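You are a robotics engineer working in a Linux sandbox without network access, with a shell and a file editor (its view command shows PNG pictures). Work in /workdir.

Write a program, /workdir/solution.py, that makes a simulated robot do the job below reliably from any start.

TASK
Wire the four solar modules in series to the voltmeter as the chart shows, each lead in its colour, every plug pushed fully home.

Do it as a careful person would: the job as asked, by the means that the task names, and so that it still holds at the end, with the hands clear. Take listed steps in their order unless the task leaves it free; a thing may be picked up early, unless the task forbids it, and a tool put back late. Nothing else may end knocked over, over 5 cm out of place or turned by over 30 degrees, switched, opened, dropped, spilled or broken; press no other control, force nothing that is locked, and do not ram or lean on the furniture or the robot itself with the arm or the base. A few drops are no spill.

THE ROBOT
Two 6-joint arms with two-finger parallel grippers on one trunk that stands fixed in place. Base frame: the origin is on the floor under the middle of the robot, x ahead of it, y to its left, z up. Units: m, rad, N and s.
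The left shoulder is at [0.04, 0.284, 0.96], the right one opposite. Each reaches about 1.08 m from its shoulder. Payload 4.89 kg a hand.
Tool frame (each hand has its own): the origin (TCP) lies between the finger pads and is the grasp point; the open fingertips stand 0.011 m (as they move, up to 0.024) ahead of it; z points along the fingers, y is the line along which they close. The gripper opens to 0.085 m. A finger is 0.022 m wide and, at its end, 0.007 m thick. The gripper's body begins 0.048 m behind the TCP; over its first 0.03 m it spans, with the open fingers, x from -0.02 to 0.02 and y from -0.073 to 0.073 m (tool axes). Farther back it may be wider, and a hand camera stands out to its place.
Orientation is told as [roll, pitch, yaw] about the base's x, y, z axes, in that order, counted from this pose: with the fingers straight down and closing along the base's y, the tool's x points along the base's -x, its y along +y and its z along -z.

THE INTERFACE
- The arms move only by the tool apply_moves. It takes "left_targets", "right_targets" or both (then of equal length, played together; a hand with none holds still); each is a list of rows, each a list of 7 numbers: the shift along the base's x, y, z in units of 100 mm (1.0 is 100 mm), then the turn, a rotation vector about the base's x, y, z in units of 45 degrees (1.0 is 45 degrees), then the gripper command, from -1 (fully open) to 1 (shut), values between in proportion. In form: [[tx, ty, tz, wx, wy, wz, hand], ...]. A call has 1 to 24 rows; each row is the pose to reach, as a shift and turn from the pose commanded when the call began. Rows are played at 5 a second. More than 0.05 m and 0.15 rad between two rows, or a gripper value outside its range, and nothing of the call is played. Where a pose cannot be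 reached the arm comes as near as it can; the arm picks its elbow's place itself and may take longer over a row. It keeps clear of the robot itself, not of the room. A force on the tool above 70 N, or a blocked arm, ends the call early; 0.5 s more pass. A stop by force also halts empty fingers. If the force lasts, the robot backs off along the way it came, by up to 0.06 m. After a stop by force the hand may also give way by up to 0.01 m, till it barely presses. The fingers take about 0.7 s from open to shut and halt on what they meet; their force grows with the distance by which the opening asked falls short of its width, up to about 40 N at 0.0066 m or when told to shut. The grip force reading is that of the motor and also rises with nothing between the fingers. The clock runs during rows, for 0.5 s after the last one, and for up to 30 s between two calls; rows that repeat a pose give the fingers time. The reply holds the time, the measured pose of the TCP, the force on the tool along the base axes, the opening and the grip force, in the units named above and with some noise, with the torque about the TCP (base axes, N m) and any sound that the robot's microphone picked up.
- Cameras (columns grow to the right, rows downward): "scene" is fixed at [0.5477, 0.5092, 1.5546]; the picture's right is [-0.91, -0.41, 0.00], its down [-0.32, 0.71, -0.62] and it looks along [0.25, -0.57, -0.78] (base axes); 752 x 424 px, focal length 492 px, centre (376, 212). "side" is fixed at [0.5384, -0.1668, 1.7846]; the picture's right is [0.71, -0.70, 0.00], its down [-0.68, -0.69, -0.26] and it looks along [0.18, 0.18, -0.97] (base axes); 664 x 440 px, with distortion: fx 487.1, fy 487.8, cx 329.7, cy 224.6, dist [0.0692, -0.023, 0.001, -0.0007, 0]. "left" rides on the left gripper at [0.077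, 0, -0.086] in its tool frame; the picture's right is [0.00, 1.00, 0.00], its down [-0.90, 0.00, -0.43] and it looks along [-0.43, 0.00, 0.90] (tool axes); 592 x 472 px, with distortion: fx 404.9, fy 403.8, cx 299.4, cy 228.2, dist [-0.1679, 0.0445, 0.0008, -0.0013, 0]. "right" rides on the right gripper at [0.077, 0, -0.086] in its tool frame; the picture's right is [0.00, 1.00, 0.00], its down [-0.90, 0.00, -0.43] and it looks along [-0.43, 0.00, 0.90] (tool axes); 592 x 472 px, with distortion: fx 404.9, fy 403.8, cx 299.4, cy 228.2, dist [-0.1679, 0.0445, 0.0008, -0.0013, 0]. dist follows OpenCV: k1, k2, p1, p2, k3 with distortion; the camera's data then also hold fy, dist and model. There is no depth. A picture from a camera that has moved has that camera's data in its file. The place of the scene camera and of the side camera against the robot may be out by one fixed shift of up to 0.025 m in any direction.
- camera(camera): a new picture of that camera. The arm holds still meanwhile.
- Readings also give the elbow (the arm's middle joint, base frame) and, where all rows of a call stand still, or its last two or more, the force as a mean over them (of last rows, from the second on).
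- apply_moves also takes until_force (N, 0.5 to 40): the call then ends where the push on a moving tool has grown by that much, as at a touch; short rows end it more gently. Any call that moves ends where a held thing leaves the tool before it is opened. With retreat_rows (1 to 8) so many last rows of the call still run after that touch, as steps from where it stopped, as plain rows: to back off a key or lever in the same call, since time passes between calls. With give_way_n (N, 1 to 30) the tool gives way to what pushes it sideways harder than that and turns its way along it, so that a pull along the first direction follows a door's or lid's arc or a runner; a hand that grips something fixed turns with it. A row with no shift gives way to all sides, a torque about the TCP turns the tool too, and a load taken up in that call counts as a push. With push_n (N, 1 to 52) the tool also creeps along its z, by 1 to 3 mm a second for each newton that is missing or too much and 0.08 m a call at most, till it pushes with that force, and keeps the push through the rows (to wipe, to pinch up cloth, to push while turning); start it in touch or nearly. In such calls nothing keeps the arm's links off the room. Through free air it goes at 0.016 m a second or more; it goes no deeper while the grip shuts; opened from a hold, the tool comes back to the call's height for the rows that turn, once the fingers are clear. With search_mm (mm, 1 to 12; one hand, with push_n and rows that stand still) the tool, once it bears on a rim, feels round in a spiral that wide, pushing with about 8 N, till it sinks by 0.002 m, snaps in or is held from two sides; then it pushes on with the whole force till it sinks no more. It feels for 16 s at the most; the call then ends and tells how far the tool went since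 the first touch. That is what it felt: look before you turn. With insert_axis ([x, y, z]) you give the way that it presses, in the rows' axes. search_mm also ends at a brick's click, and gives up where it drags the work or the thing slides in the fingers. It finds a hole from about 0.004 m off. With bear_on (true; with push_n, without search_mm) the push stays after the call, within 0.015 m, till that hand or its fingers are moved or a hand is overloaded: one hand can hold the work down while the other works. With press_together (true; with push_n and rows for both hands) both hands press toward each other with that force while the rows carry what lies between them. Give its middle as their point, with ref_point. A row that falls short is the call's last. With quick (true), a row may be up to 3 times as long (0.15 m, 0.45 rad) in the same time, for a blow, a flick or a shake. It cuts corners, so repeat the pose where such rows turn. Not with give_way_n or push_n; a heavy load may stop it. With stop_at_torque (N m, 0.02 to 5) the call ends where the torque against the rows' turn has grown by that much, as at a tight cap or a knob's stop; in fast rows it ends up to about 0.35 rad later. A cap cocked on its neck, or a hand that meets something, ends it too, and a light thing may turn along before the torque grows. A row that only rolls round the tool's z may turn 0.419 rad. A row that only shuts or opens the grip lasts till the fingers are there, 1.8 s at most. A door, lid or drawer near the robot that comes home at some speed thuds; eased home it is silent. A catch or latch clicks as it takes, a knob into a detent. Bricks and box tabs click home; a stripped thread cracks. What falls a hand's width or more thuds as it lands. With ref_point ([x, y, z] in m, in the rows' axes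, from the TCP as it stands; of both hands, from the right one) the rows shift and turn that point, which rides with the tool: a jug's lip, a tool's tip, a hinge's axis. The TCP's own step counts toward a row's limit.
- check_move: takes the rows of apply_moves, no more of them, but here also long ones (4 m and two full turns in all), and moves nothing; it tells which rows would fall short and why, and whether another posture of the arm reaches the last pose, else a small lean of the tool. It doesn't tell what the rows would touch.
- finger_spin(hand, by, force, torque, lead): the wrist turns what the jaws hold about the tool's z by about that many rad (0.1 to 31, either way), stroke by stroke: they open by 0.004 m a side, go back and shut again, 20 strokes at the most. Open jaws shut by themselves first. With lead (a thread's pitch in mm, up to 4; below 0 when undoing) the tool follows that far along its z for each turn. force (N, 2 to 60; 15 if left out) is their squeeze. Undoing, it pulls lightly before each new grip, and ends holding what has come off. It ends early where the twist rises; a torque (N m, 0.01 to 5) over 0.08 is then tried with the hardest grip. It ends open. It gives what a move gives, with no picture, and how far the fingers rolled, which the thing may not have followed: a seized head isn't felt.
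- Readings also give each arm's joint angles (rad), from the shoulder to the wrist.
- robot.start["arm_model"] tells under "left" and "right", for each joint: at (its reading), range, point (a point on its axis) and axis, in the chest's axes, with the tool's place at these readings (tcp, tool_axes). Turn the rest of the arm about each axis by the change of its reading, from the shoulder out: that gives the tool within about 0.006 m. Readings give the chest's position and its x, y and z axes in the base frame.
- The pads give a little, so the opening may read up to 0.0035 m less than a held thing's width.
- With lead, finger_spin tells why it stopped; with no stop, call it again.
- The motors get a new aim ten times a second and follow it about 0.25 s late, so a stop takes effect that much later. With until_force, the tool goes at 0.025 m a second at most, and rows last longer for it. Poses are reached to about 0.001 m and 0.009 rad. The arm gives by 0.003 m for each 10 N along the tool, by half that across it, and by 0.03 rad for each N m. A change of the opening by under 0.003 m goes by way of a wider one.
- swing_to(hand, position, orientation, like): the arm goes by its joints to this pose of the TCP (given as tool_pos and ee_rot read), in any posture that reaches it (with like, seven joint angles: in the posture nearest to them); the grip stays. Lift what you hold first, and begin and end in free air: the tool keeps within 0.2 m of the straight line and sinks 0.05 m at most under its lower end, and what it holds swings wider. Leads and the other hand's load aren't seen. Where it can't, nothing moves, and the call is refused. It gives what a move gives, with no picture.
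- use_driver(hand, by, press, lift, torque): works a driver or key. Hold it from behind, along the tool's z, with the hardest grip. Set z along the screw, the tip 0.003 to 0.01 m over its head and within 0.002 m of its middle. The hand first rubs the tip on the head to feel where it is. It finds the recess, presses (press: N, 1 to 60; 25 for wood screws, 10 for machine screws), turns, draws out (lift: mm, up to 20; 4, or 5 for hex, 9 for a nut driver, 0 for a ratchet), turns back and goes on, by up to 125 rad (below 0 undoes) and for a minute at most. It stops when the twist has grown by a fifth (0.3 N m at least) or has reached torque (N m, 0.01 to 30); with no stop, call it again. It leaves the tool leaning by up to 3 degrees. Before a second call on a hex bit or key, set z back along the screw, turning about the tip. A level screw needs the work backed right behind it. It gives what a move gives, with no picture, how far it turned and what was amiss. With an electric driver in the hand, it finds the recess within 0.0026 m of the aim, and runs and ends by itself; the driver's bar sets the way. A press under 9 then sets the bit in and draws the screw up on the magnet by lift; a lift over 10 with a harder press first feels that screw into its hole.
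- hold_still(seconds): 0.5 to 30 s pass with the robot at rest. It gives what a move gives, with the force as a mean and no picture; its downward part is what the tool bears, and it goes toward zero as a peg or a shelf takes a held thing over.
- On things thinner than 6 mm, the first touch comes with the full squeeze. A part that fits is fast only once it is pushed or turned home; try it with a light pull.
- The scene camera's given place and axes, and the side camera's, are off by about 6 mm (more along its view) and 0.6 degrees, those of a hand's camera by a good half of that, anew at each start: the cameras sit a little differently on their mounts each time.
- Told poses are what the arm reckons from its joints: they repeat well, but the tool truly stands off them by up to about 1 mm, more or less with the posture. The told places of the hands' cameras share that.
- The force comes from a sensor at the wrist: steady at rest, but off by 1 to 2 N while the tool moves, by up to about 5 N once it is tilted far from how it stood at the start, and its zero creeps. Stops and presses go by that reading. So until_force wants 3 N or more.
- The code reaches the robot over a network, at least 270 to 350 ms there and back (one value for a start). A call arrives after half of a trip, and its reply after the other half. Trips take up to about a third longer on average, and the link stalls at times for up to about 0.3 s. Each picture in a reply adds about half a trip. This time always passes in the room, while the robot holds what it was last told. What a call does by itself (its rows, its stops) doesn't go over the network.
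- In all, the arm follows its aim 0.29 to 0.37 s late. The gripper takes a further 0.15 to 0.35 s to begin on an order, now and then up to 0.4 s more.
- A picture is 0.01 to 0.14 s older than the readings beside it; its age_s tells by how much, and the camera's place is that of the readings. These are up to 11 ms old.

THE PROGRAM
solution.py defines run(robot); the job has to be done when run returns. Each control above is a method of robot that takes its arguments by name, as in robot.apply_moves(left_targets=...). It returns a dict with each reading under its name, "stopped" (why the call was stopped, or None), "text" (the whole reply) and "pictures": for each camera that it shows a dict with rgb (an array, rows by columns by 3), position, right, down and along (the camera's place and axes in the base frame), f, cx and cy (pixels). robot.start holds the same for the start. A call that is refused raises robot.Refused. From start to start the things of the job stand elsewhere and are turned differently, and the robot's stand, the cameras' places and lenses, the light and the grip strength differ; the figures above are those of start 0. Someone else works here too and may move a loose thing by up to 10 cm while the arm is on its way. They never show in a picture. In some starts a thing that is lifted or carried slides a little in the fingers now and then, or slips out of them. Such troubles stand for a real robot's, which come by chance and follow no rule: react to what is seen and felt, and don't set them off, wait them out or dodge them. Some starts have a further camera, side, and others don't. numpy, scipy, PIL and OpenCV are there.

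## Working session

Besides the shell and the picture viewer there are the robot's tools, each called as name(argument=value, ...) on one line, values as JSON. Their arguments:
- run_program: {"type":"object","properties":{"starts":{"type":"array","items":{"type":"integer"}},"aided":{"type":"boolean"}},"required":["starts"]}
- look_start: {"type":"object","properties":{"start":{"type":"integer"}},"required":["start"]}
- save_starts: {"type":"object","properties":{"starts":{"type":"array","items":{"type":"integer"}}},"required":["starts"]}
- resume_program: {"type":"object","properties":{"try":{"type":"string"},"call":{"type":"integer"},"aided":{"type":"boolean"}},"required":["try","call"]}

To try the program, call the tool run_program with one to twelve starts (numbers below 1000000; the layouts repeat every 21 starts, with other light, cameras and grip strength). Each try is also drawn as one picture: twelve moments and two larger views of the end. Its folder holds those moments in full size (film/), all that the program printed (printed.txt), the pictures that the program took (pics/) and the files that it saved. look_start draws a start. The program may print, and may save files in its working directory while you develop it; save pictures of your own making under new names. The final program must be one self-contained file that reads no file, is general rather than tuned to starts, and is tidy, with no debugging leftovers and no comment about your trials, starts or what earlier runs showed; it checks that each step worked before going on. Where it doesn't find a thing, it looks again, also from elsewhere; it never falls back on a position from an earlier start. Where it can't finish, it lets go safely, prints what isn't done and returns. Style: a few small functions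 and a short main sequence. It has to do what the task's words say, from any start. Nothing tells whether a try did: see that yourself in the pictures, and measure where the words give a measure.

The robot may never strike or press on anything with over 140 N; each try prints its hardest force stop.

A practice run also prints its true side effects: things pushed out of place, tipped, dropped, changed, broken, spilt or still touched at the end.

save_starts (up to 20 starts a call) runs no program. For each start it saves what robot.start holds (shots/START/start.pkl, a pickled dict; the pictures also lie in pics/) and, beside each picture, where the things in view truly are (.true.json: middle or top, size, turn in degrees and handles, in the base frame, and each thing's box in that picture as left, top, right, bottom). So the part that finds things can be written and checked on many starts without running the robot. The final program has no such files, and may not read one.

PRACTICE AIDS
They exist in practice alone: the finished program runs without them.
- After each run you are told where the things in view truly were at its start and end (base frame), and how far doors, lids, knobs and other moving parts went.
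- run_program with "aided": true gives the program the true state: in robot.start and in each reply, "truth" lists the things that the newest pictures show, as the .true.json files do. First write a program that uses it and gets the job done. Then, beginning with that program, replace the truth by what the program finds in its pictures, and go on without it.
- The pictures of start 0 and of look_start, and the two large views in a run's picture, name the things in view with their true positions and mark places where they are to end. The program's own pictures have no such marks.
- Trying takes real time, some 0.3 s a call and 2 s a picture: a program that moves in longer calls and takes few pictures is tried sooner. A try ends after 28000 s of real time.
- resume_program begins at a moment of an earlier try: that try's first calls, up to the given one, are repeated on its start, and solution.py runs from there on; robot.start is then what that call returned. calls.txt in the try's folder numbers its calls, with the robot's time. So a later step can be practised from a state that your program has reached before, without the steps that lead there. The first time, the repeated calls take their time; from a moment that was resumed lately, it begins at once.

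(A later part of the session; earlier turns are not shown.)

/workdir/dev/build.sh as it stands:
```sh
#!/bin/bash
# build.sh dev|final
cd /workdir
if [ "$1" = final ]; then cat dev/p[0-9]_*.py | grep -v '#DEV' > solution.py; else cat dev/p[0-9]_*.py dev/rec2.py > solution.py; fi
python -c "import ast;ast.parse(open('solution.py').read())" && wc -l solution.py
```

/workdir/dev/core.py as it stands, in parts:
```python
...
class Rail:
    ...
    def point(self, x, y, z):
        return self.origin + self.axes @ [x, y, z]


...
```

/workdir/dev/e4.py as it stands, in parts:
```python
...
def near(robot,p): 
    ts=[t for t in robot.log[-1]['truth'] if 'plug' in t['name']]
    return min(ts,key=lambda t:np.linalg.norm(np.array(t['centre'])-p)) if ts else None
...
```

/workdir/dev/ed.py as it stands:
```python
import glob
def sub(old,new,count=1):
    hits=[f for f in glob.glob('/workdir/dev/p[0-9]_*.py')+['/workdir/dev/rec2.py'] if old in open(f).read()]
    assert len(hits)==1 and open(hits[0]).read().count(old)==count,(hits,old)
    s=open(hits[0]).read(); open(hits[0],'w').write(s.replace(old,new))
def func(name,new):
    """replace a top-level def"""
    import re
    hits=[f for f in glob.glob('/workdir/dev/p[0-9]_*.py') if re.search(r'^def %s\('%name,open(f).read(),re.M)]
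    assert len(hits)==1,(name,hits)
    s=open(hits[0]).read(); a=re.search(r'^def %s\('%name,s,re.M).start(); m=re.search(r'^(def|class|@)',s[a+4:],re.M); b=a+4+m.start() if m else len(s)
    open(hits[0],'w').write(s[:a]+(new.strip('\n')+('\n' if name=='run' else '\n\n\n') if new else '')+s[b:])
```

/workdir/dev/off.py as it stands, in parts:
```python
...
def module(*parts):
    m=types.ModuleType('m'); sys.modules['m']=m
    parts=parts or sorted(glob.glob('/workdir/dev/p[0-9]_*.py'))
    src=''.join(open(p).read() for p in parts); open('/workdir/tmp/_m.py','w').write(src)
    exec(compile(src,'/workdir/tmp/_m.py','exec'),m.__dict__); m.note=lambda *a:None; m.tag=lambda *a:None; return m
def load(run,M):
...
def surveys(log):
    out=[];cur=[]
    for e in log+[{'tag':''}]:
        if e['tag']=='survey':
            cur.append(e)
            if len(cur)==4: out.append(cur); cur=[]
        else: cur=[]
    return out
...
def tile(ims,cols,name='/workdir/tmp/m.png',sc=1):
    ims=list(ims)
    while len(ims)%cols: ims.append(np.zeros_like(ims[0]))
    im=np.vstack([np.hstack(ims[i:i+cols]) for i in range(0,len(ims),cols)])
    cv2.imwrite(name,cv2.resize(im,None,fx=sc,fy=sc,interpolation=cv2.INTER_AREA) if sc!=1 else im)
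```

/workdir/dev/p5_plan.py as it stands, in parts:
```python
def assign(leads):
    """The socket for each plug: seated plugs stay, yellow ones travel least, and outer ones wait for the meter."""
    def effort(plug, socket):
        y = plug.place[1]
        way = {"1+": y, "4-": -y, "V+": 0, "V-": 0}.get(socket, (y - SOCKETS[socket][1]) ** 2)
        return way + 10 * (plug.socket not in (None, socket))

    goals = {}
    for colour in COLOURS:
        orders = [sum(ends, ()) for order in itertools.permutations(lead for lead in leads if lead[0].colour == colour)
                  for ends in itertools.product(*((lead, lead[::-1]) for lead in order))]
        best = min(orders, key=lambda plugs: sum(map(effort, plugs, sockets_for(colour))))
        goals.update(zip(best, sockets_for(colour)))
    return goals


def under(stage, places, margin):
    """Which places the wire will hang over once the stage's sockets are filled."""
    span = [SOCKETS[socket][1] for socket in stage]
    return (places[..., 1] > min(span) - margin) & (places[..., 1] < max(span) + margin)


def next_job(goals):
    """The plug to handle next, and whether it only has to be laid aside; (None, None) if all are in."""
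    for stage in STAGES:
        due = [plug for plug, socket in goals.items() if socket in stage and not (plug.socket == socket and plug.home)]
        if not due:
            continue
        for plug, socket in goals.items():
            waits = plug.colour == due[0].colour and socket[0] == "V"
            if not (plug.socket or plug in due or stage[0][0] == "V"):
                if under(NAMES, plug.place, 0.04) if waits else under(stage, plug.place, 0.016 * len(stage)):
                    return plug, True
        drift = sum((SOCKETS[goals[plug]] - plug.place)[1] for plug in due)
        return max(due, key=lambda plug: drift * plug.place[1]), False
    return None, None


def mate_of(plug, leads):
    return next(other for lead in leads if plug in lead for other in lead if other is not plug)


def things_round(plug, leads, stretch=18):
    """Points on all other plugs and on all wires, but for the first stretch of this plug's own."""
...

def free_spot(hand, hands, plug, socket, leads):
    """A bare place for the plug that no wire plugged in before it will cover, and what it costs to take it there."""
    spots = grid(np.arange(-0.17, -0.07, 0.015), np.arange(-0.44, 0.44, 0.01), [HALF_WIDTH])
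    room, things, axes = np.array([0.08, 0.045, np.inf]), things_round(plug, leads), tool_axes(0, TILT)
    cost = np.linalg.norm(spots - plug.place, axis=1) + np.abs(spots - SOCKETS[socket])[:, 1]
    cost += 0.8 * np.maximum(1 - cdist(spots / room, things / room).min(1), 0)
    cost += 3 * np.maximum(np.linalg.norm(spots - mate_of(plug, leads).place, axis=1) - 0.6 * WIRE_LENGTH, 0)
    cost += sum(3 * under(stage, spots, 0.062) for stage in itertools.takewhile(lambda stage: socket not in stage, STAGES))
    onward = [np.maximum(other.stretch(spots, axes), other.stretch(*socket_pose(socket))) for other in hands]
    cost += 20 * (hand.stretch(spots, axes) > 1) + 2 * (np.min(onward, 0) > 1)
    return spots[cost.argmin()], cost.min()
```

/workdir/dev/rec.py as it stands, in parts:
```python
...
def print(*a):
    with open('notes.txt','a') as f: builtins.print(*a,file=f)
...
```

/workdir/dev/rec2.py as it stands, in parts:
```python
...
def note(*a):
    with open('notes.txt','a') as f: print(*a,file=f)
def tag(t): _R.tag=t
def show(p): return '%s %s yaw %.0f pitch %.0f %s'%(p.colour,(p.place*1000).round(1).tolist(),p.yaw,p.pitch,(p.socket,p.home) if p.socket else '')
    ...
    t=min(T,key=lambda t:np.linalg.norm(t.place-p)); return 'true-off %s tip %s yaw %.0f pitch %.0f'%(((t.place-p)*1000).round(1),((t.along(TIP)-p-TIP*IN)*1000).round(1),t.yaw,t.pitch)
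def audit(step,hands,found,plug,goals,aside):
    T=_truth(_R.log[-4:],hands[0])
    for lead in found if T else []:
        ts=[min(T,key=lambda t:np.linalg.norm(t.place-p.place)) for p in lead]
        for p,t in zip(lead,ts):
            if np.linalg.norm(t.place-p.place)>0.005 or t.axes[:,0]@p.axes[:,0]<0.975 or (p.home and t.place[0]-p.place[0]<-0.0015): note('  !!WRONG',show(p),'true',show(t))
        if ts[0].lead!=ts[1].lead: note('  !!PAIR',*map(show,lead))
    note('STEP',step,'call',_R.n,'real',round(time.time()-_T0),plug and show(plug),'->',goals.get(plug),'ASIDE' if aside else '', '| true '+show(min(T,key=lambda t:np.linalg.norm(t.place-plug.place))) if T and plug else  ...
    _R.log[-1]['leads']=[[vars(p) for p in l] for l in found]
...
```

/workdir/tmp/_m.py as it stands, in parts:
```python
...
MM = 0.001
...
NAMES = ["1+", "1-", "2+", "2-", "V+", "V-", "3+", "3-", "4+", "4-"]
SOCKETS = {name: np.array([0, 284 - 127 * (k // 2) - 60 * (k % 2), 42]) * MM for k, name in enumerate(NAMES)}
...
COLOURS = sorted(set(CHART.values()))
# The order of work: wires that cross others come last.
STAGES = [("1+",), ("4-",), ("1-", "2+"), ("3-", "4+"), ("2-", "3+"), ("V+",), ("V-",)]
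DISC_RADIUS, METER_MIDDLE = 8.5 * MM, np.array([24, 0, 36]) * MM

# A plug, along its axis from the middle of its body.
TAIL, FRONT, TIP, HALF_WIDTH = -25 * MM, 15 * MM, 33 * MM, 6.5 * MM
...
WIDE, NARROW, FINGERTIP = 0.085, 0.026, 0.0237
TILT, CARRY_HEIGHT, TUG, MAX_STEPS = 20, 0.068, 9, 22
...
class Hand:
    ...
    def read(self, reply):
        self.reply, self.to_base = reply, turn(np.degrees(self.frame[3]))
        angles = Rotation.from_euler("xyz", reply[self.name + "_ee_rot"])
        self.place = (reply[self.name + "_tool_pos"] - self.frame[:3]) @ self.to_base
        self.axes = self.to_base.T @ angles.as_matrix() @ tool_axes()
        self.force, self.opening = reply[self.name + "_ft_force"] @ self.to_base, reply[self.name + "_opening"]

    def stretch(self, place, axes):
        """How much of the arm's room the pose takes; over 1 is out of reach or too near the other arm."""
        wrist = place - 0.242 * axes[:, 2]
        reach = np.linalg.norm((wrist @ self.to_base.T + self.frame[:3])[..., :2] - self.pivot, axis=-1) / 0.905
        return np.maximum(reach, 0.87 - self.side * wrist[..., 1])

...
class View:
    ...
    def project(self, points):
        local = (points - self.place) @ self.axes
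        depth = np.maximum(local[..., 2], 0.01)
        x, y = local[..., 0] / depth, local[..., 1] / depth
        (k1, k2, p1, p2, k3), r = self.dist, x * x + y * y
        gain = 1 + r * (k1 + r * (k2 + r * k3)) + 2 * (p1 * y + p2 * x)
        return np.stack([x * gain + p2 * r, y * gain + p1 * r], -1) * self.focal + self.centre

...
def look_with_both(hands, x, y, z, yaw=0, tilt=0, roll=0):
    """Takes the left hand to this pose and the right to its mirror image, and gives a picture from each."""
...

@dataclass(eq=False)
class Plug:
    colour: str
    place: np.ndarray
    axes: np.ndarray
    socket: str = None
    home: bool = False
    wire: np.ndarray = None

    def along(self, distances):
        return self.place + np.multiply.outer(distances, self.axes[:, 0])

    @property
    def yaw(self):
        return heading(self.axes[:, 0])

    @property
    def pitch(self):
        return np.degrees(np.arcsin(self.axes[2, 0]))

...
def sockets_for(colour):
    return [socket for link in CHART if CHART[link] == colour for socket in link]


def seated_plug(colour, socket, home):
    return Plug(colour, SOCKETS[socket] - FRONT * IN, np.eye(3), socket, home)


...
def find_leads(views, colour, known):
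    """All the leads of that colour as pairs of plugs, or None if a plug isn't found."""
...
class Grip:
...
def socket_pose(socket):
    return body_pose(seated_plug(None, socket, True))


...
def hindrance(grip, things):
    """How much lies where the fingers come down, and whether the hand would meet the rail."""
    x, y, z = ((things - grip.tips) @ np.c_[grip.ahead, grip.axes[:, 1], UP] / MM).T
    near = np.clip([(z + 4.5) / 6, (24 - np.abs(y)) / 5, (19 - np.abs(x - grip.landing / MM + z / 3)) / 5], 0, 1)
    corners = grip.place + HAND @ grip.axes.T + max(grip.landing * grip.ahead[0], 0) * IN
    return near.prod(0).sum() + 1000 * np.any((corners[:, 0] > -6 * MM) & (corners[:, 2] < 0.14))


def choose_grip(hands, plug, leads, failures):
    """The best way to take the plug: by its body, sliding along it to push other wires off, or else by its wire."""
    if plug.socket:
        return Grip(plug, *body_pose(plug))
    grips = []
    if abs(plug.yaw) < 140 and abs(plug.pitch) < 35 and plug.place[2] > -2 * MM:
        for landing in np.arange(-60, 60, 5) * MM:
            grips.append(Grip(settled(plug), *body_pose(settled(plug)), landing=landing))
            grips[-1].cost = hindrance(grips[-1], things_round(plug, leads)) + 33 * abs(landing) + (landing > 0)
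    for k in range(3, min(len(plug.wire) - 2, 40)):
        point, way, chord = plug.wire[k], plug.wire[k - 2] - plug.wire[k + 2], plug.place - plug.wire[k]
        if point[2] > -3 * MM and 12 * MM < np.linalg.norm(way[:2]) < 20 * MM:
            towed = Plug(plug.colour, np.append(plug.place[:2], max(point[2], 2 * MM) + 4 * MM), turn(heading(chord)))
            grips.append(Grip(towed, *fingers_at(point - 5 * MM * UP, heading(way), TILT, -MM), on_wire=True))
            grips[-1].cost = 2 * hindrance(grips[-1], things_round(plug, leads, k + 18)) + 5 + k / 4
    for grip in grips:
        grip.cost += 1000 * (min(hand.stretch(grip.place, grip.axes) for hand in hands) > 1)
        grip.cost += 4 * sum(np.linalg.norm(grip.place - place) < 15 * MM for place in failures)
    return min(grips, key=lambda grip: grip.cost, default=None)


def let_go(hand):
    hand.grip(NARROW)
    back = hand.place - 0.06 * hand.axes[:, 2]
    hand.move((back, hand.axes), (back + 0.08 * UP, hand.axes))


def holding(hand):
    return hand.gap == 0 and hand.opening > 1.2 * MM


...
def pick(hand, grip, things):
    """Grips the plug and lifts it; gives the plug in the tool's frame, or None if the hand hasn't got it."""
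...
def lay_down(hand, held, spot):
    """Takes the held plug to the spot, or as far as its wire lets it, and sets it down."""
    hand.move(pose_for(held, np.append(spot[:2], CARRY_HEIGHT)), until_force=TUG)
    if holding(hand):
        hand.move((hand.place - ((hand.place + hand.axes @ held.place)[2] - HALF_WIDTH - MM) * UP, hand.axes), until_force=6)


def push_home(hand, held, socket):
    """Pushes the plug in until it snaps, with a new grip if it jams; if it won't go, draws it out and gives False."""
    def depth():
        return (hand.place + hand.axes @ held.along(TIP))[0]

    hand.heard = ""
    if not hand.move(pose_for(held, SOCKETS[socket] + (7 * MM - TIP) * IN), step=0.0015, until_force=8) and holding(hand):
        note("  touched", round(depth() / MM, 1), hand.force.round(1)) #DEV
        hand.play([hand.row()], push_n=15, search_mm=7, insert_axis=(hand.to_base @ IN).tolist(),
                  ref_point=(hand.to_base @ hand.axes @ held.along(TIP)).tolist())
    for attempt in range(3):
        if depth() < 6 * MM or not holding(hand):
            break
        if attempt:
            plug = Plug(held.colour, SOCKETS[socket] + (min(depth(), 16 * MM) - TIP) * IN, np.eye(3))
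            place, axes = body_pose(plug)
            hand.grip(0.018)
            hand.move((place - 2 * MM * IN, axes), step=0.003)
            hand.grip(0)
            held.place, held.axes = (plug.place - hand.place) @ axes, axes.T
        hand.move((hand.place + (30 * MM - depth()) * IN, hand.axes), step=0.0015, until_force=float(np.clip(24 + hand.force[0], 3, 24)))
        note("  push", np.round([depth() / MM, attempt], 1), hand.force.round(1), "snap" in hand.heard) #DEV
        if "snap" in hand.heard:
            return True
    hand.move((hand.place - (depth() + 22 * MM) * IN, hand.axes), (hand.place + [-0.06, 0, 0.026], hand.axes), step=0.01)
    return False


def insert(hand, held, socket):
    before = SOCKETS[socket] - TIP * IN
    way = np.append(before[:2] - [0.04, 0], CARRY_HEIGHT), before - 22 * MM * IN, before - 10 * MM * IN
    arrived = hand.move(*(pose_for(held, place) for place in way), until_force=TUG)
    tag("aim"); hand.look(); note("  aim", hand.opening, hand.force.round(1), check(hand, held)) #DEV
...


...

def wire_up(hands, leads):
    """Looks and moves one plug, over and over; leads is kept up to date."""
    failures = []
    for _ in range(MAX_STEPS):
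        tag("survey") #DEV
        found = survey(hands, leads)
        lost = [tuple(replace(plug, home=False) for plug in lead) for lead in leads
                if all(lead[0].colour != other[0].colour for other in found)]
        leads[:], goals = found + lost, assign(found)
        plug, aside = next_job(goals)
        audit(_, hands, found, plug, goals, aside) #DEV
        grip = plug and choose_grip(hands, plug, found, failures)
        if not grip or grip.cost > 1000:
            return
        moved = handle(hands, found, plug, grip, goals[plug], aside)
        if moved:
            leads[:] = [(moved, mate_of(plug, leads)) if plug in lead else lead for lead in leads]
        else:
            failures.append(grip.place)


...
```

View /workdir/tmp/m.png

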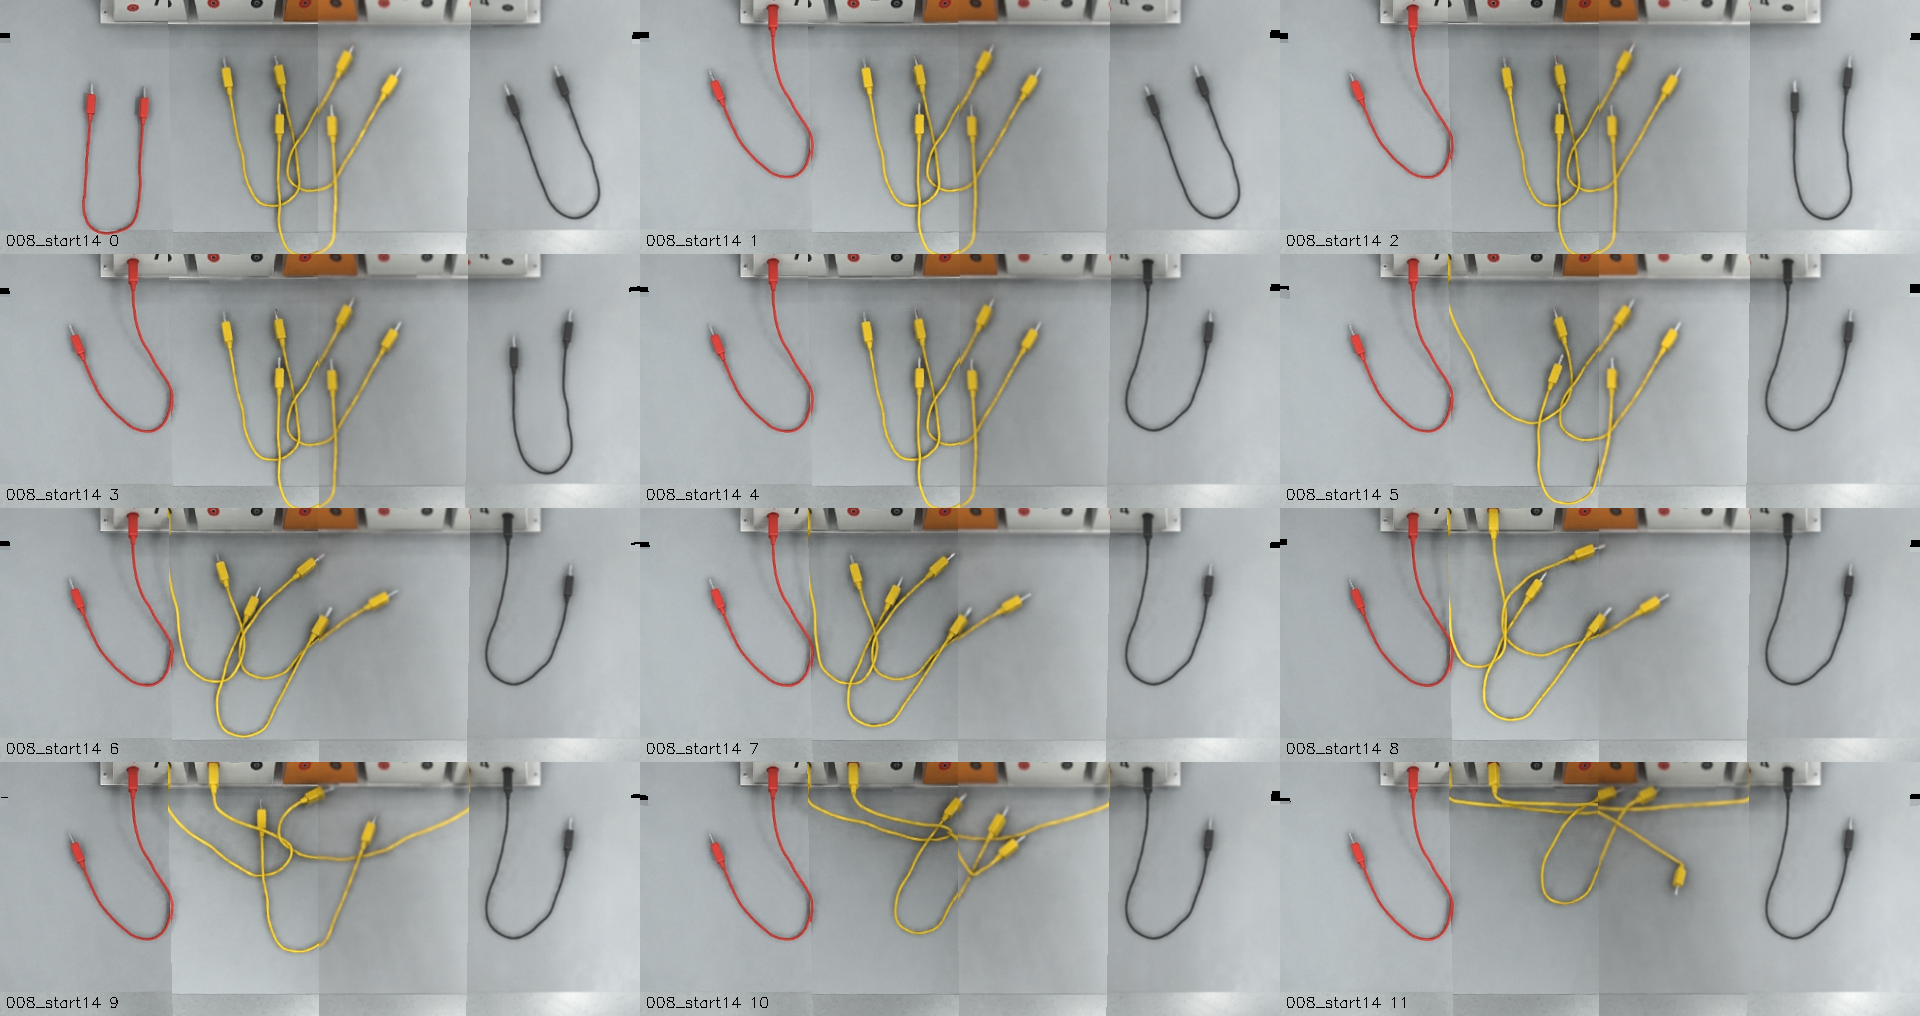

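```bash
cd /workdir && sed -n '/^STEP 0/,/^STEP 4/p' runs/008_start7/notes.txt | cut -c1-260; sed -n 28,40p runs/008_start7/calls.txt | cut -c1-400
```

```text
STEP 0 call 24 real 85 red [-47.4, 289.3, 6.3] yaw 27 pitch -10  -> 1+  | true red [-48.3, 289.0, 6.3] yaw 30 pitch 0 
  way in 0 left  0.0
  hover red [-48.4, 289.0, 6.5] yaw 29 pitch -0  0.0
  grip 0.0133 [-0.3 -0.6  1. ] [1.2 0.5 0.5]
  aim 0.0127 [0.6 0.3 0.2] true-off [ 0.1 -0.2  0.4] tip [ 0.1 -0.2  1. ] yaw 0 pitch 1
  left at red [-80.0, 279.7, 6.5] yaw 0 pitch 0  0.0127
  pairing [24.7 98.3]
STEP 1 call 43 real 181 red [-79.7, 280.7, 7.0] yaw 5 pitch -4  -> 1+  | true red [-78.8, 279.7, 6.3] yaw 5 pitch 0 
  way in 0 left  0.0
  hover red [-79.6, 280.3, 6.5] yaw 4 pitch -0  0.0
  grip 0.0127 [-0.3 -0.2  0.5] [1.4 0.2 1. ]
  aim 0.0127 [0.7 0.4 0.5] true-off [0.3 0.3 0.5] tip [0.3 0.3 0.5] yaw 0 pitch 0
  push [20.  0.] [ 3.1 -1.9 -0.6] True
  pairing [27.8 99.6]
STEP 2 call 60 real 267 black [-68.7, -265.3, 3.6] yaw 8 pitch -2  -> 4-  | true black [-69.7, -264.7, 6.3] yaw 10 pitch 0 
  way in 0 right  0.0
  hover black [-69.9, -264.5, 6.5] yaw 9 pitch -0  0.0
  grip 0.0133 [ 0.2 -0.4  0.5] [0.7 1.  1.2]
  aim 0.0133 [0.1 0.9 0.6] true-off [ 0.8 -0.   0.2] tip [ 0.8 -0.   0.2] yaw 0 pitch 0
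  left at black [-79.8, -279.2, 6.5] yaw 0 pitch 0  0.0133
  pairing [25.8 98.5]
STEP 3 call 79 real 339 black [-78.7, -278.9, 4.8] yaw -1 pitch -5  -> 4-  | true black [-78.8, -278.9, 6.3] yaw -1 pitch -0 
  way in 0 right  0.0
  hover black [-78.9, -278.7, 6.5] yaw -0 pitch -0  0.0
  grip 0.0133 [ 0.1 -0.  -0.1] [0.5 0.4 0.4]
  aim 0.0133 [ 0.5  0.2 -0.3] true-off [ 0.4 -0.1  0.4] tip [ 0.4 -0.1  0.4] yaw 0 pitch 0
  push [18.6  0. ] [-1.  -0.6 -0.4] True
  pairing [26.  98.9]
STEP 4 call 96 real 397 yellow [-80.9, 162.3, 6.0] yaw -25 pitch -2  -> 1-  | true yellow [-81.4, 160.8, 6.3] yaw -26 pitch -0 
28 54.0 s apply_moves
29 58.0 s apply_moves
30 62.2 s apply_moves
31 62.5 s camera
32 66.6 s apply_moves
33 69.7 s apply_moves
34 71.5 s apply_moves
35 75.3 s apply_moves
36 77.0 s apply_moves
37 79.4 s apply_moves
38 82.5 s apply_moves
39 82.8 s camera
40 83.4 s camera
```

View /workdir/runs/008_start6/film.png

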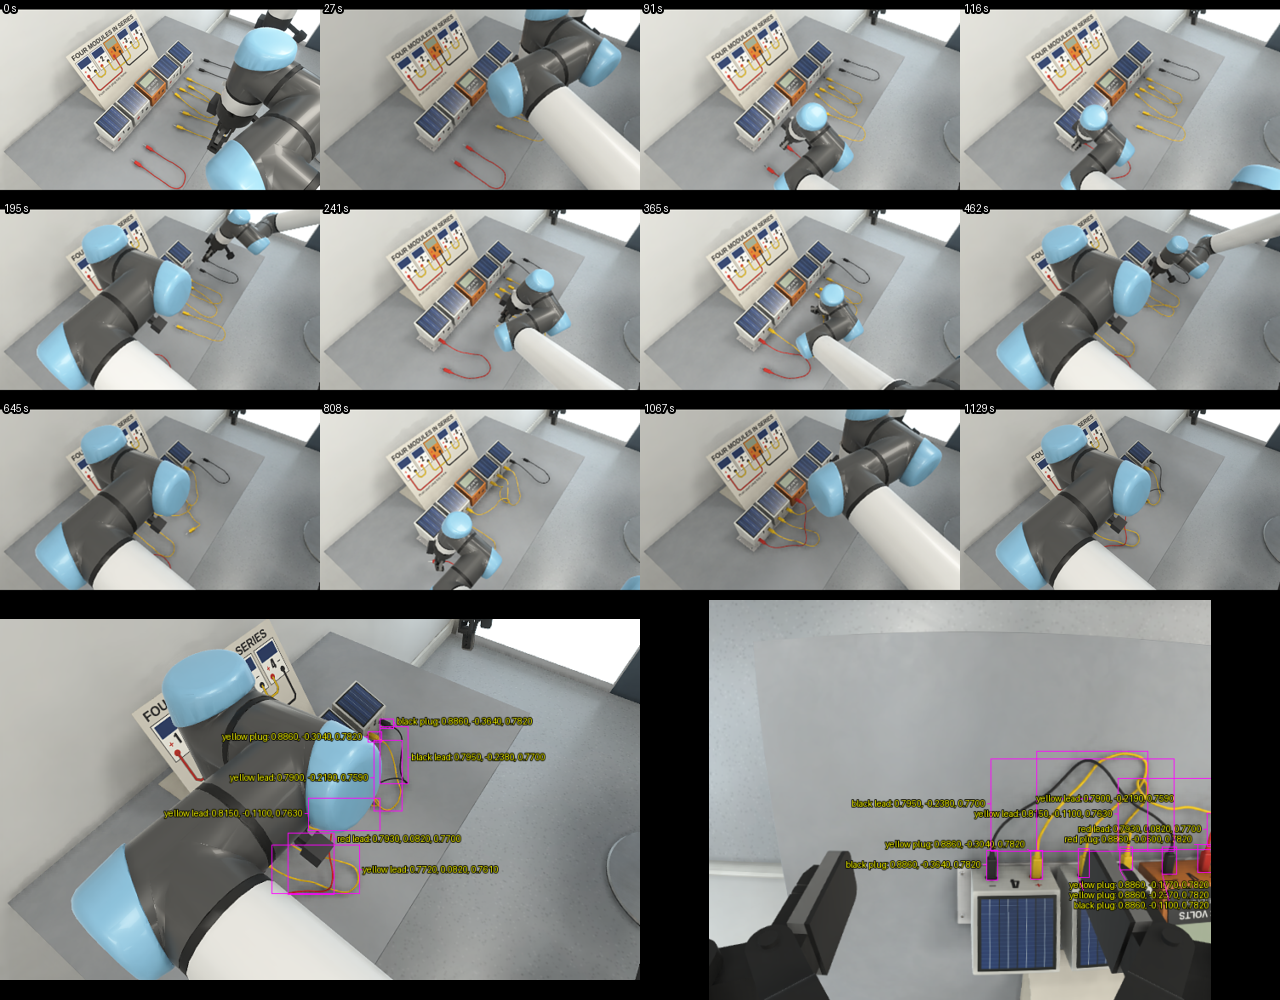

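```bash
cd /workdir && cat dev/off.py && python - <<'E'
import pickle,numpy as np
log=pickle.load(open('runs/008_start7/log.pkl','rb'))
for e in log:
    if e['tag']=='aim':
        s=e['state']; print(e['call'],e['cam'],np.round(s[e['cam']+'_tool_pos'],4),np.round(s[e['cam']+'_ee_rot'],3),s['stopped'])
E
```

```text
import os,sys,glob,pickle,re,cv2,numpy as np,types,ast,time
np.set_printoptions(precision=2,suppress=True,linewidth=170)
def module(*parts):
    m=types.ModuleType('m'); sys.modules['m']=m
    parts=parts or sorted(glob.glob('/workdir/dev/p[0-9]_*.py'))
    src=''.join(open(p).read() for p in parts); open('/workdir/tmp/_m.py','w').write(src)
    exec(compile(src,'/workdir/tmp/_m.py','exec'),m.__dict__); m.note=lambda *a:None; m.tag=lambda *a:None; return m
def load(run,M):
    log=pickle.load(open(run+'/log.pkl','rb'))
    lines=list(open(run+('/notes.txt' if os.path.exists(run+'/notes.txt') else '/printed.txt')))
    vec=lambda l:np.array(ast.literal_eval(re.search(r'\[.*\]',l).group(0)))/1000
    old=[l for l in lines if l.startswith('rail')]
    if old:
        x=vec(old[-1]); f=x[:4]-[0,0,0.042,0]; cal={'left':np.r_[f,x[4:10]],'right':np.r_[f,x[10:]]}
    else: cal={n:vec([l for l in lines if l.startswith('cal '+n)][-1]) for n in('left','right')}
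    start=pickle.load(open('/workdir/shots/0/start.pkl','rb'))
    def hand(c,state=None):
        h=M.Hand(types.SimpleNamespace(start=start),c,1 if c=='left' else -1); h.frame,h.mount=cal[c][:4],cal[c][4:]; h.read(state or start); return h
    def view(e):
        pic=dict(e['pic']); pic['rgb']=cv2.imdecode(pic['rgb'],1); h=hand(e['cam'],e['state']); v=M.View(h,pic); v.hand=h; return v
    y=round((cal['left'][1]+0.03)/0.05)*0.05-0.03
    view.hand=hand
    return log,np.array([0.8968,y,0.74]),view
def truth(es,origin):
    leads={}
    for e in es:
        key=None
        for t in e['truth']:
            if t['name'].endswith('lead'): key=(t['name'].split()[0],tuple(t['centre'])); key=next((k for k in leads if k[0]==key[0] and np.linalg.norm(np.subtract(k[1],key[1]))<0.004),key); leads.setdefault(key,[])
            elif t['name'].endswith('plug') and key and t['name'].startswith(key[0]):
                if all(np.linalg.norm(np.subtract(t['centre'],q['centre']))>0.005 for v in leads.values() for q in v): leads[key].append(t)
    out=[]
    for i,(k,v) in enumerate(leads.items()):
        for t in v:
            yaw=(t['yaw']+90+180)%360-180; p=np.radians(t['tilt']-90); a=np.radians(yaw); d=np.array([np.cos(a)*np.cos(p),np.sin(a)*np.cos(p),np.sin(p)])
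            c=np.array(t['centre']); c[2]=np.mean(t['foot_top_z']+[c[2]]); c=c-0.004*d-origin
            out.append(dict(colour=k[0],lead=i,place=c,yaw=yaw,pitch=t['tilt']-90,seated=bool(c[0]>-0.035 and c[2]>0.035)))
    return out
def surveys(log):
    out=[];cur=[]
    for e in log+[{'tag':''}]:
        if e['tag']=='survey':
            cur.append(e)
            if len(cur)==4: out.append(cur); cur=[]
        else: cur=[]
    return out
def top(vs,res=0.0015,z=0.005):
    xs=np.arange(0.03,-0.35,-res); ys=np.arange(0.48,-0.48,-res); P=np.stack(np.meshgrid(xs,ys,[z],indexing='ij'),-1)[:,:,0]
    out=np.zeros(P.shape,np.uint8); best=np.full(P.shape[:2],1e9)
    for v in vs:
        uv=v.project(P).astype(np.float32); im=cv2.remap(getattr(v,'canvas',v.picture['rgb']),uv[...,0],uv[...,1],cv2.INTER_LINEAR)
        c=np.abs(uv[...,0]-300)+1000*((uv[...,1]<0)|((uv[...,1]>290)&(np.abs(uv[...,0]-300)>120)))
        out[c<best]=im[c<best]; best=np.minimum(best,c)
    return out[...,::-1].copy(), lambda p:(int(round((0.48-p[1])/res)),int(round((0.03-p[0])/res)))
def tile(ims,cols,name='/workdir/tmp/m.png',sc=1):
    ims=list(ims)
    while len(ims)%cols: ims.append(np.zeros_like(ims[0]))
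    im=np.vstack([np.hstack(ims[i:i+cols]) for i in range(0,len(ims),cols)])
    cv2.imwrite(name,cv2.resize(im,None,fx=sc,fy=sc,interpolation=cv2.INTER_AREA) if sc!=1 else im)
31 left [0.846  0.3033 0.8066] [ 0.002 -0.358  0.001] None
50 left [0.8465 0.3028 0.8066] [ 0.002 -0.347  0.002] None
67 right [ 0.8457 -0.2639  0.8049] [ 0.002 -0.353  0.007] None
86 right [ 0.8451 -0.2638  0.8048] [ 0.002 -0.352  0.002] None
103 left [0.8471 0.2431 0.8062] [-0.004 -0.34   0.007] None
120 left [0.8459 0.1763 0.8055] [ 0.    -0.34  -0.002] None
137 right [ 0.8454 -0.2039  0.8055] [ 0.003 -0.347 -0.002] None
156 right [ 0.8449 -0.2038  0.8048] [ 0.007 -0.347 -0.002] None
175 right [ 0.845  -0.2033  0.8046] [-0.004 -0.349 -0.003] None
192 right [ 0.8448 -0.1373  0.8048] [ 0.    -0.354  0.004] None
209 left [0.8474 0.117  0.8068] [-0.003 -0.354  0.   ] None
228 right [ 0.8454 -0.0773  0.8044] [ 0.003 -0.347 -0.004] None
247 right [ 0.8453 -0.0767  0.8044] [-0.003 -0.346  0.   ] None
264 left [0.8461 0.1167 0.807 ] [ 0.006 -0.351  0.004] None
281 left [0.8474 0.0488 0.8059] [ 0.    -0.351 -0.002] None
300 left [0.8471 0.0486 0.8055] [ 0.    -0.351  0.005] None
319 left [0.8467 0.0495 0.806 ] [ 0.004 -0.347  0.   ] None
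336 right [ 0.8449 -0.0098  0.805 ] [-0.002 -0.351  0.002] None
```

```bash
cd /workdir && export OMP_NUM_THREADS=1 OPENBLAS_NUM_THREADS=1 && python - <<'E'
import sys; sys.path.insert(0,'dev')
from off import *
M=module(); ims=[]
for d in ['008_start14','008_start6','007_start12','007_start16']:
    log,org,view=load('runs/'+d,M); S=surveys(log); vs=[view(e) for e in S[0]]; print(d,org)
    res=0.002
    xs=np.arange(0.03,-0.45,-res); ys=np.arange(0.8,-0.8,-res); P=np.stack(np.meshgrid(xs,ys,[0.0],indexing='ij'),-1)[:,:,0]
    out=np.zeros(P.shape,np.uint8); best=np.full(P.shape[:2],1e9)
    for v in vs:
        uv=v.project(P).astype(np.float32); im=cv2.remap(v.picture['rgb'],uv[...,0],uv[...,1],cv2.INTER_LINEAR)
        c=np.abs(uv[...,0]-300)+1000*((uv[...,1]<0)|((uv[...,1]>290)&(np.abs(uv[...,0]-300)>120)))
        out[c<best]=im[c<best]; best=np.minimum(best,c)
    ims.append(out[...,::-1].copy())
tile(ims,2)
E
```

```text
008_start14 [0.9  0.02 0.74]
008_start6 [ 0.9  -0.08  0.74]
007_start12 [ 0.9  -0.03  0.74]
007_start16 [ 0.9  -0.03  0.74]
```

View /workdir/tmp/m.png

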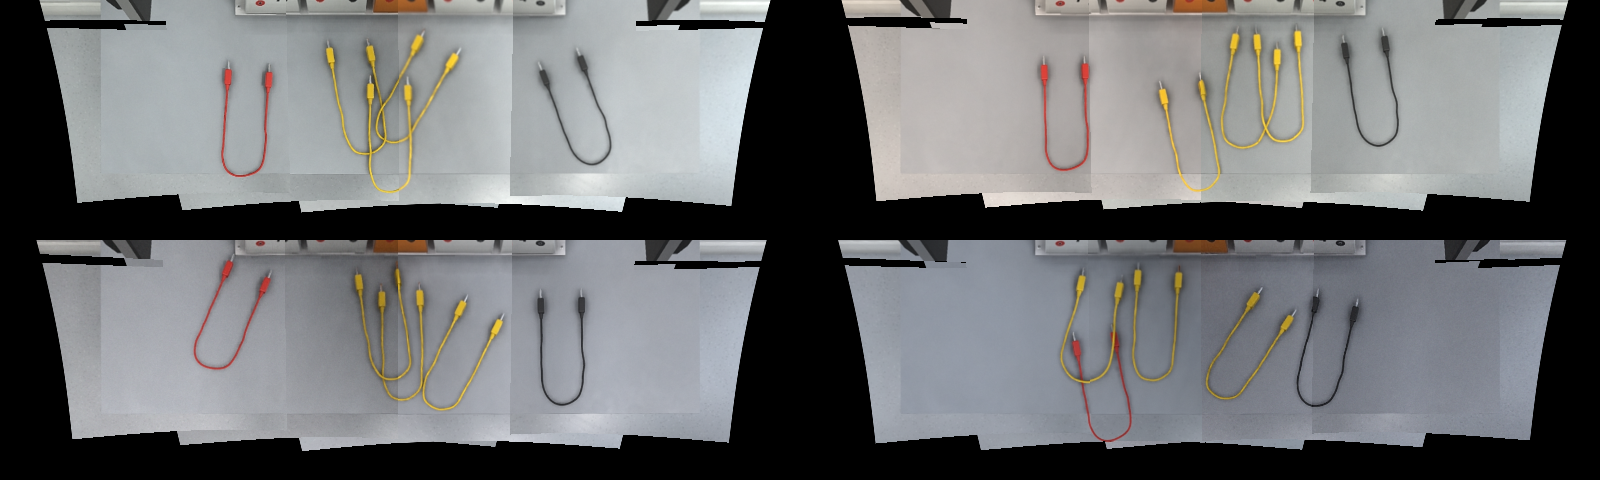

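```bash
cd /workdir && python - <<'E'
import sys; sys.path.insert(0,'dev')
from ed import *
sub("if depth() < 6 * MM or not holding(hand):","if depth() < 4 * MM or not holding(hand):")
sub('''STAGES = [("1+",), ("4-",), ("1-", "2+"), ("3-", "4+"), ("2-", "3+"), ("V+",), ("V-",)]
''','''STAGES = [("1+",), ("4-",), ("1-", "2+"), ("3-", "4+"), ("2-", "3+"), ("V+",), ("V-",)]
# A lead drawn out to here cannot reach the wire between the first two modules.
FAR_SPOT = np.array([-0.22, -0.48, 0])
''')
s=open('dev/p5_plan.py').read()
s='''@dataclass
class Job:
    """A plug and its socket; an action other than "insert" only brings the plug nearer to that."""
    plug: Plug
    socket: str
    action: str = "insert"


def mate_of(plug, leads):
    return next(other for lead in leads if plug in lead for other in lead if other is not plug)


def tangled(goals):
    """Whether the wires meant for the two outer yellow links cross, so that they may be hooked together."""
    left, right = ([point[:2] for plug in goals if goals[plug] in link for point in plug.wire] for link in STAGES[2:4])
    return bool(left and right) and cdist(left, right).min() < 4 * MM


'''+s.replace('''def mate_of(plug, leads):
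    return next(other for lead in leads if plug in lead for other in lead if other is not plug)


''','')
open('dev/p5_plan.py','w').write(s)
func('assign','''
def assign(leads):
    """The socket for each plug: seated plugs stay, yellow ones travel least, and outer ones wait for the meter."""
    def effort(plug, socket):
        y = plug.place[1]
        way = {"1+": y, "4-": -y, "V+": 0, "V-": 0}.get(socket, (y - SOCKETS[socket][1]) ** 2)
        return way + 10 * (plug.socket not in (None, socket))

    goals = {}
    for colour in COLOURS:
        choices = [dict(zip(sum(ends, ()), sockets_for(colour)))
                   for order in itertools.permutations(lead for lead in leads if lead[0].colour == colour)
                   for ends in itertools.product(*((lead, lead[::-1]) for lead in order))]
        goals.update(min(choices, key=lambda choice: sum(map(effort, choice, choice.values())) + 0.05 * tangled(choice)))
    return goals
''')
func('next_job','''
def next_job(goals):
    """What to do next, or None if all the plugs are home."""
    for stage in STAGES:
        due = [plug for plug, socket in goals.items() if socket in stage and not (plug.socket == socket and plug.home)]
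        if not due:
            continue
        if "4+" in stage and tangled(goals):
            plug = min((plug for plug in goals if goals[plug] in stage), key=lambda plug: plug.place[1])
            return Job(plug, goals[plug], "draw out")
        for plug, socket in goals.items():
            waits = plug.colour == due[0].colour and socket[0] == "V"
            if not (plug.socket or plug in due or stage[0][0] == "V"):
                if under(NAMES, plug.place, 0.04) if waits else under(stage, plug.place, 0.016 * len(stage)):
                    return Job(plug, socket, "lay aside")
        drift = sum((SOCKETS[goals[plug]] - plug.place)[1] for plug in due)
        plug = max(due, key=lambda plug: drift * plug.place[1])
        return Job(plug, goals[plug])
    return None
''')
sub('''def free_spot(hand, hands, plug, socket, leads):
    """A bare place for the plug that no wire plugged in before it will cover, and what it costs to take it there."""
''','''def free_spot(hand, hands, job, leads):
    """A bare place for the plug that no wire plugged in before it will cover, and what it costs to take it there."""
    plug, socket = job.plug, job.socket
    if job.action == "draw out" and hand.side < 0:
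        return FAR_SPOT, 0
''')
func('handle','''
def handle(hands, leads, job, grip):
    """Takes the plug to its socket, or else to a free spot; gives it as it should be now, or None if it wasn't got."""
    able = [hand for hand in hands if hand.stretch(grip.place, grip.axes) <= 1]
    hand = min(able, key=lambda hand: max(hand.stretch(grip.place, grip.axes), hand.stretch(*socket_pose(job.socket))))
    direct = job.action == "insert" and not grip.on_wire and hand.stretch(*socket_pose(job.socket)) <= 1
    if not direct:
        hand = min(able, key=lambda hand: free_spot(hand, hands, job, leads)[1])
    note("  way in", round(grip.landing / MM), hand.name, "WIRE" if grip.on_wire else "", round(grip.cost, 1)) #DEV
    held, moved = pick(hand, grip, things_round(job.plug, leads)), None
    if held and holding(hand) and direct and insert(hand, held, job.socket):
        moved = seated_plug(held.colour, job.socket, True)
    elif held:
        if holding(hand):
            lay_down(hand, held, free_spot(hand, hands, job, leads)[0])
        moved = Plug(held.colour, np.append((hand.place + hand.axes @ held.place)[:2], HALF_WIDTH), np.eye(3))
        note("  left at", show(moved), hand.opening) #DEV
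    let_go(hand)
    return moved
''')
func('wire_up','''
def wire_up(hands, leads):
    """Looks and moves one plug, over and over; leads is kept up to date."""
    failures, moved = [], True
    for _ in range(MAX_STEPS):
        tag("survey") #DEV
        found = survey(hands, leads, thorough=not moved)
        lost = [tuple(replace(plug, home=False) for plug in lead) for lead in leads
                if all(lead[0].colour != other[0].colour for other in found)]
        leads[:], job = found + lost, next_job(assign(found))
        audit(_, hands, found, job) #DEV
        grip = job and choose_grip(hands, job.plug, found, failures)
        if not job or not (grip or moved):
            return
        moved = grip and handle(hands, found, job, grip)
        if moved:
            leads[:] = [(moved, mate_of(job.plug, leads)) if job.plug in lead else lead for lead in leads]
        elif grip:
            failures.append(grip.place)
''')
sub('''    return min(grips, key=lambda grip: grip.cost, default=None)''','''    return min((grip for grip in grips if grip.cost < np.inf), key=lambda grip: grip.cost, default=None)''')
sub('''        grip.cost += 1000 * (min(hand.stretch(grip.place, grip.axes) for hand in hands) > 1)
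''','''        grip.cost += 0 if min(hand.stretch(grip.place, grip.axes) for hand in hands) <= 1 else np.inf
''')
sub('''    return near.prod(0).sum() + 1000 * np.any((corners[:, 0] > -6 * MM) & (corners[:, 2] < 0.14))''','''    return np.inf if np.any((corners[:, 0] > -6 * MM) & (corners[:, 2] < 0.14)) else near.prod(0).sum()''')
sub('''    """How much lies where the fingers come down, and whether the hand would meet the rail."""''','''    """How much lies where the fingers come down; infinite if the hand would meet the rail."""''')
func('survey','''
def survey(hands, known, thorough):
    """Looks the table over, from more places if it is to be thorough or a plug is missing; gives the leads found."""
    for hand in hands:
        hand.gap = WIDE
    views, found = [], dict.fromkeys(COLOURS)
    for inner, outer in [((-0.25, 0.12, 0.36, 0, 0), (-0.17, 0.32, 0.35, 0, -10)),
                         ((-0.16, 0.11, 0.28, 0, -12), (-0.26, 0.38, 0.3, 0, 0)),
                         ((-0.38, 0.15, 0.3, 0, 5), (-0.3, 0.4, 0.36, 0, -20))]:
        views += look_with_both(hands, *inner) + look_with_both(hands, *outer)
        tag("more") #DEV
        if thorough and len(views) == 4:
            continue
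        for colour in COLOURS:
            found[colour] = found[colour] or find_leads(views, colour, [lead for lead in known if lead[0].colour == colour])
        if all(found.values()):
            break
        note("  missing", [c for c in found if not found[c]]) #DEV
    return [lead for leads in found.values() for lead in leads or []]
''')
sub("def audit(step,hands,found,plug,goals,aside):\n","def audit(step,hands,found,job):\n    plug=job and job.plug\n")
sub("goals.get(plug),'ASIDE' if aside else ''","job and job.socket,{'lay aside':'ASIDE','draw out':'ASIDE DRAW'}.get(job and job.action,'')")
E
dev/build.sh dev
```

```text
840 solution.py
```

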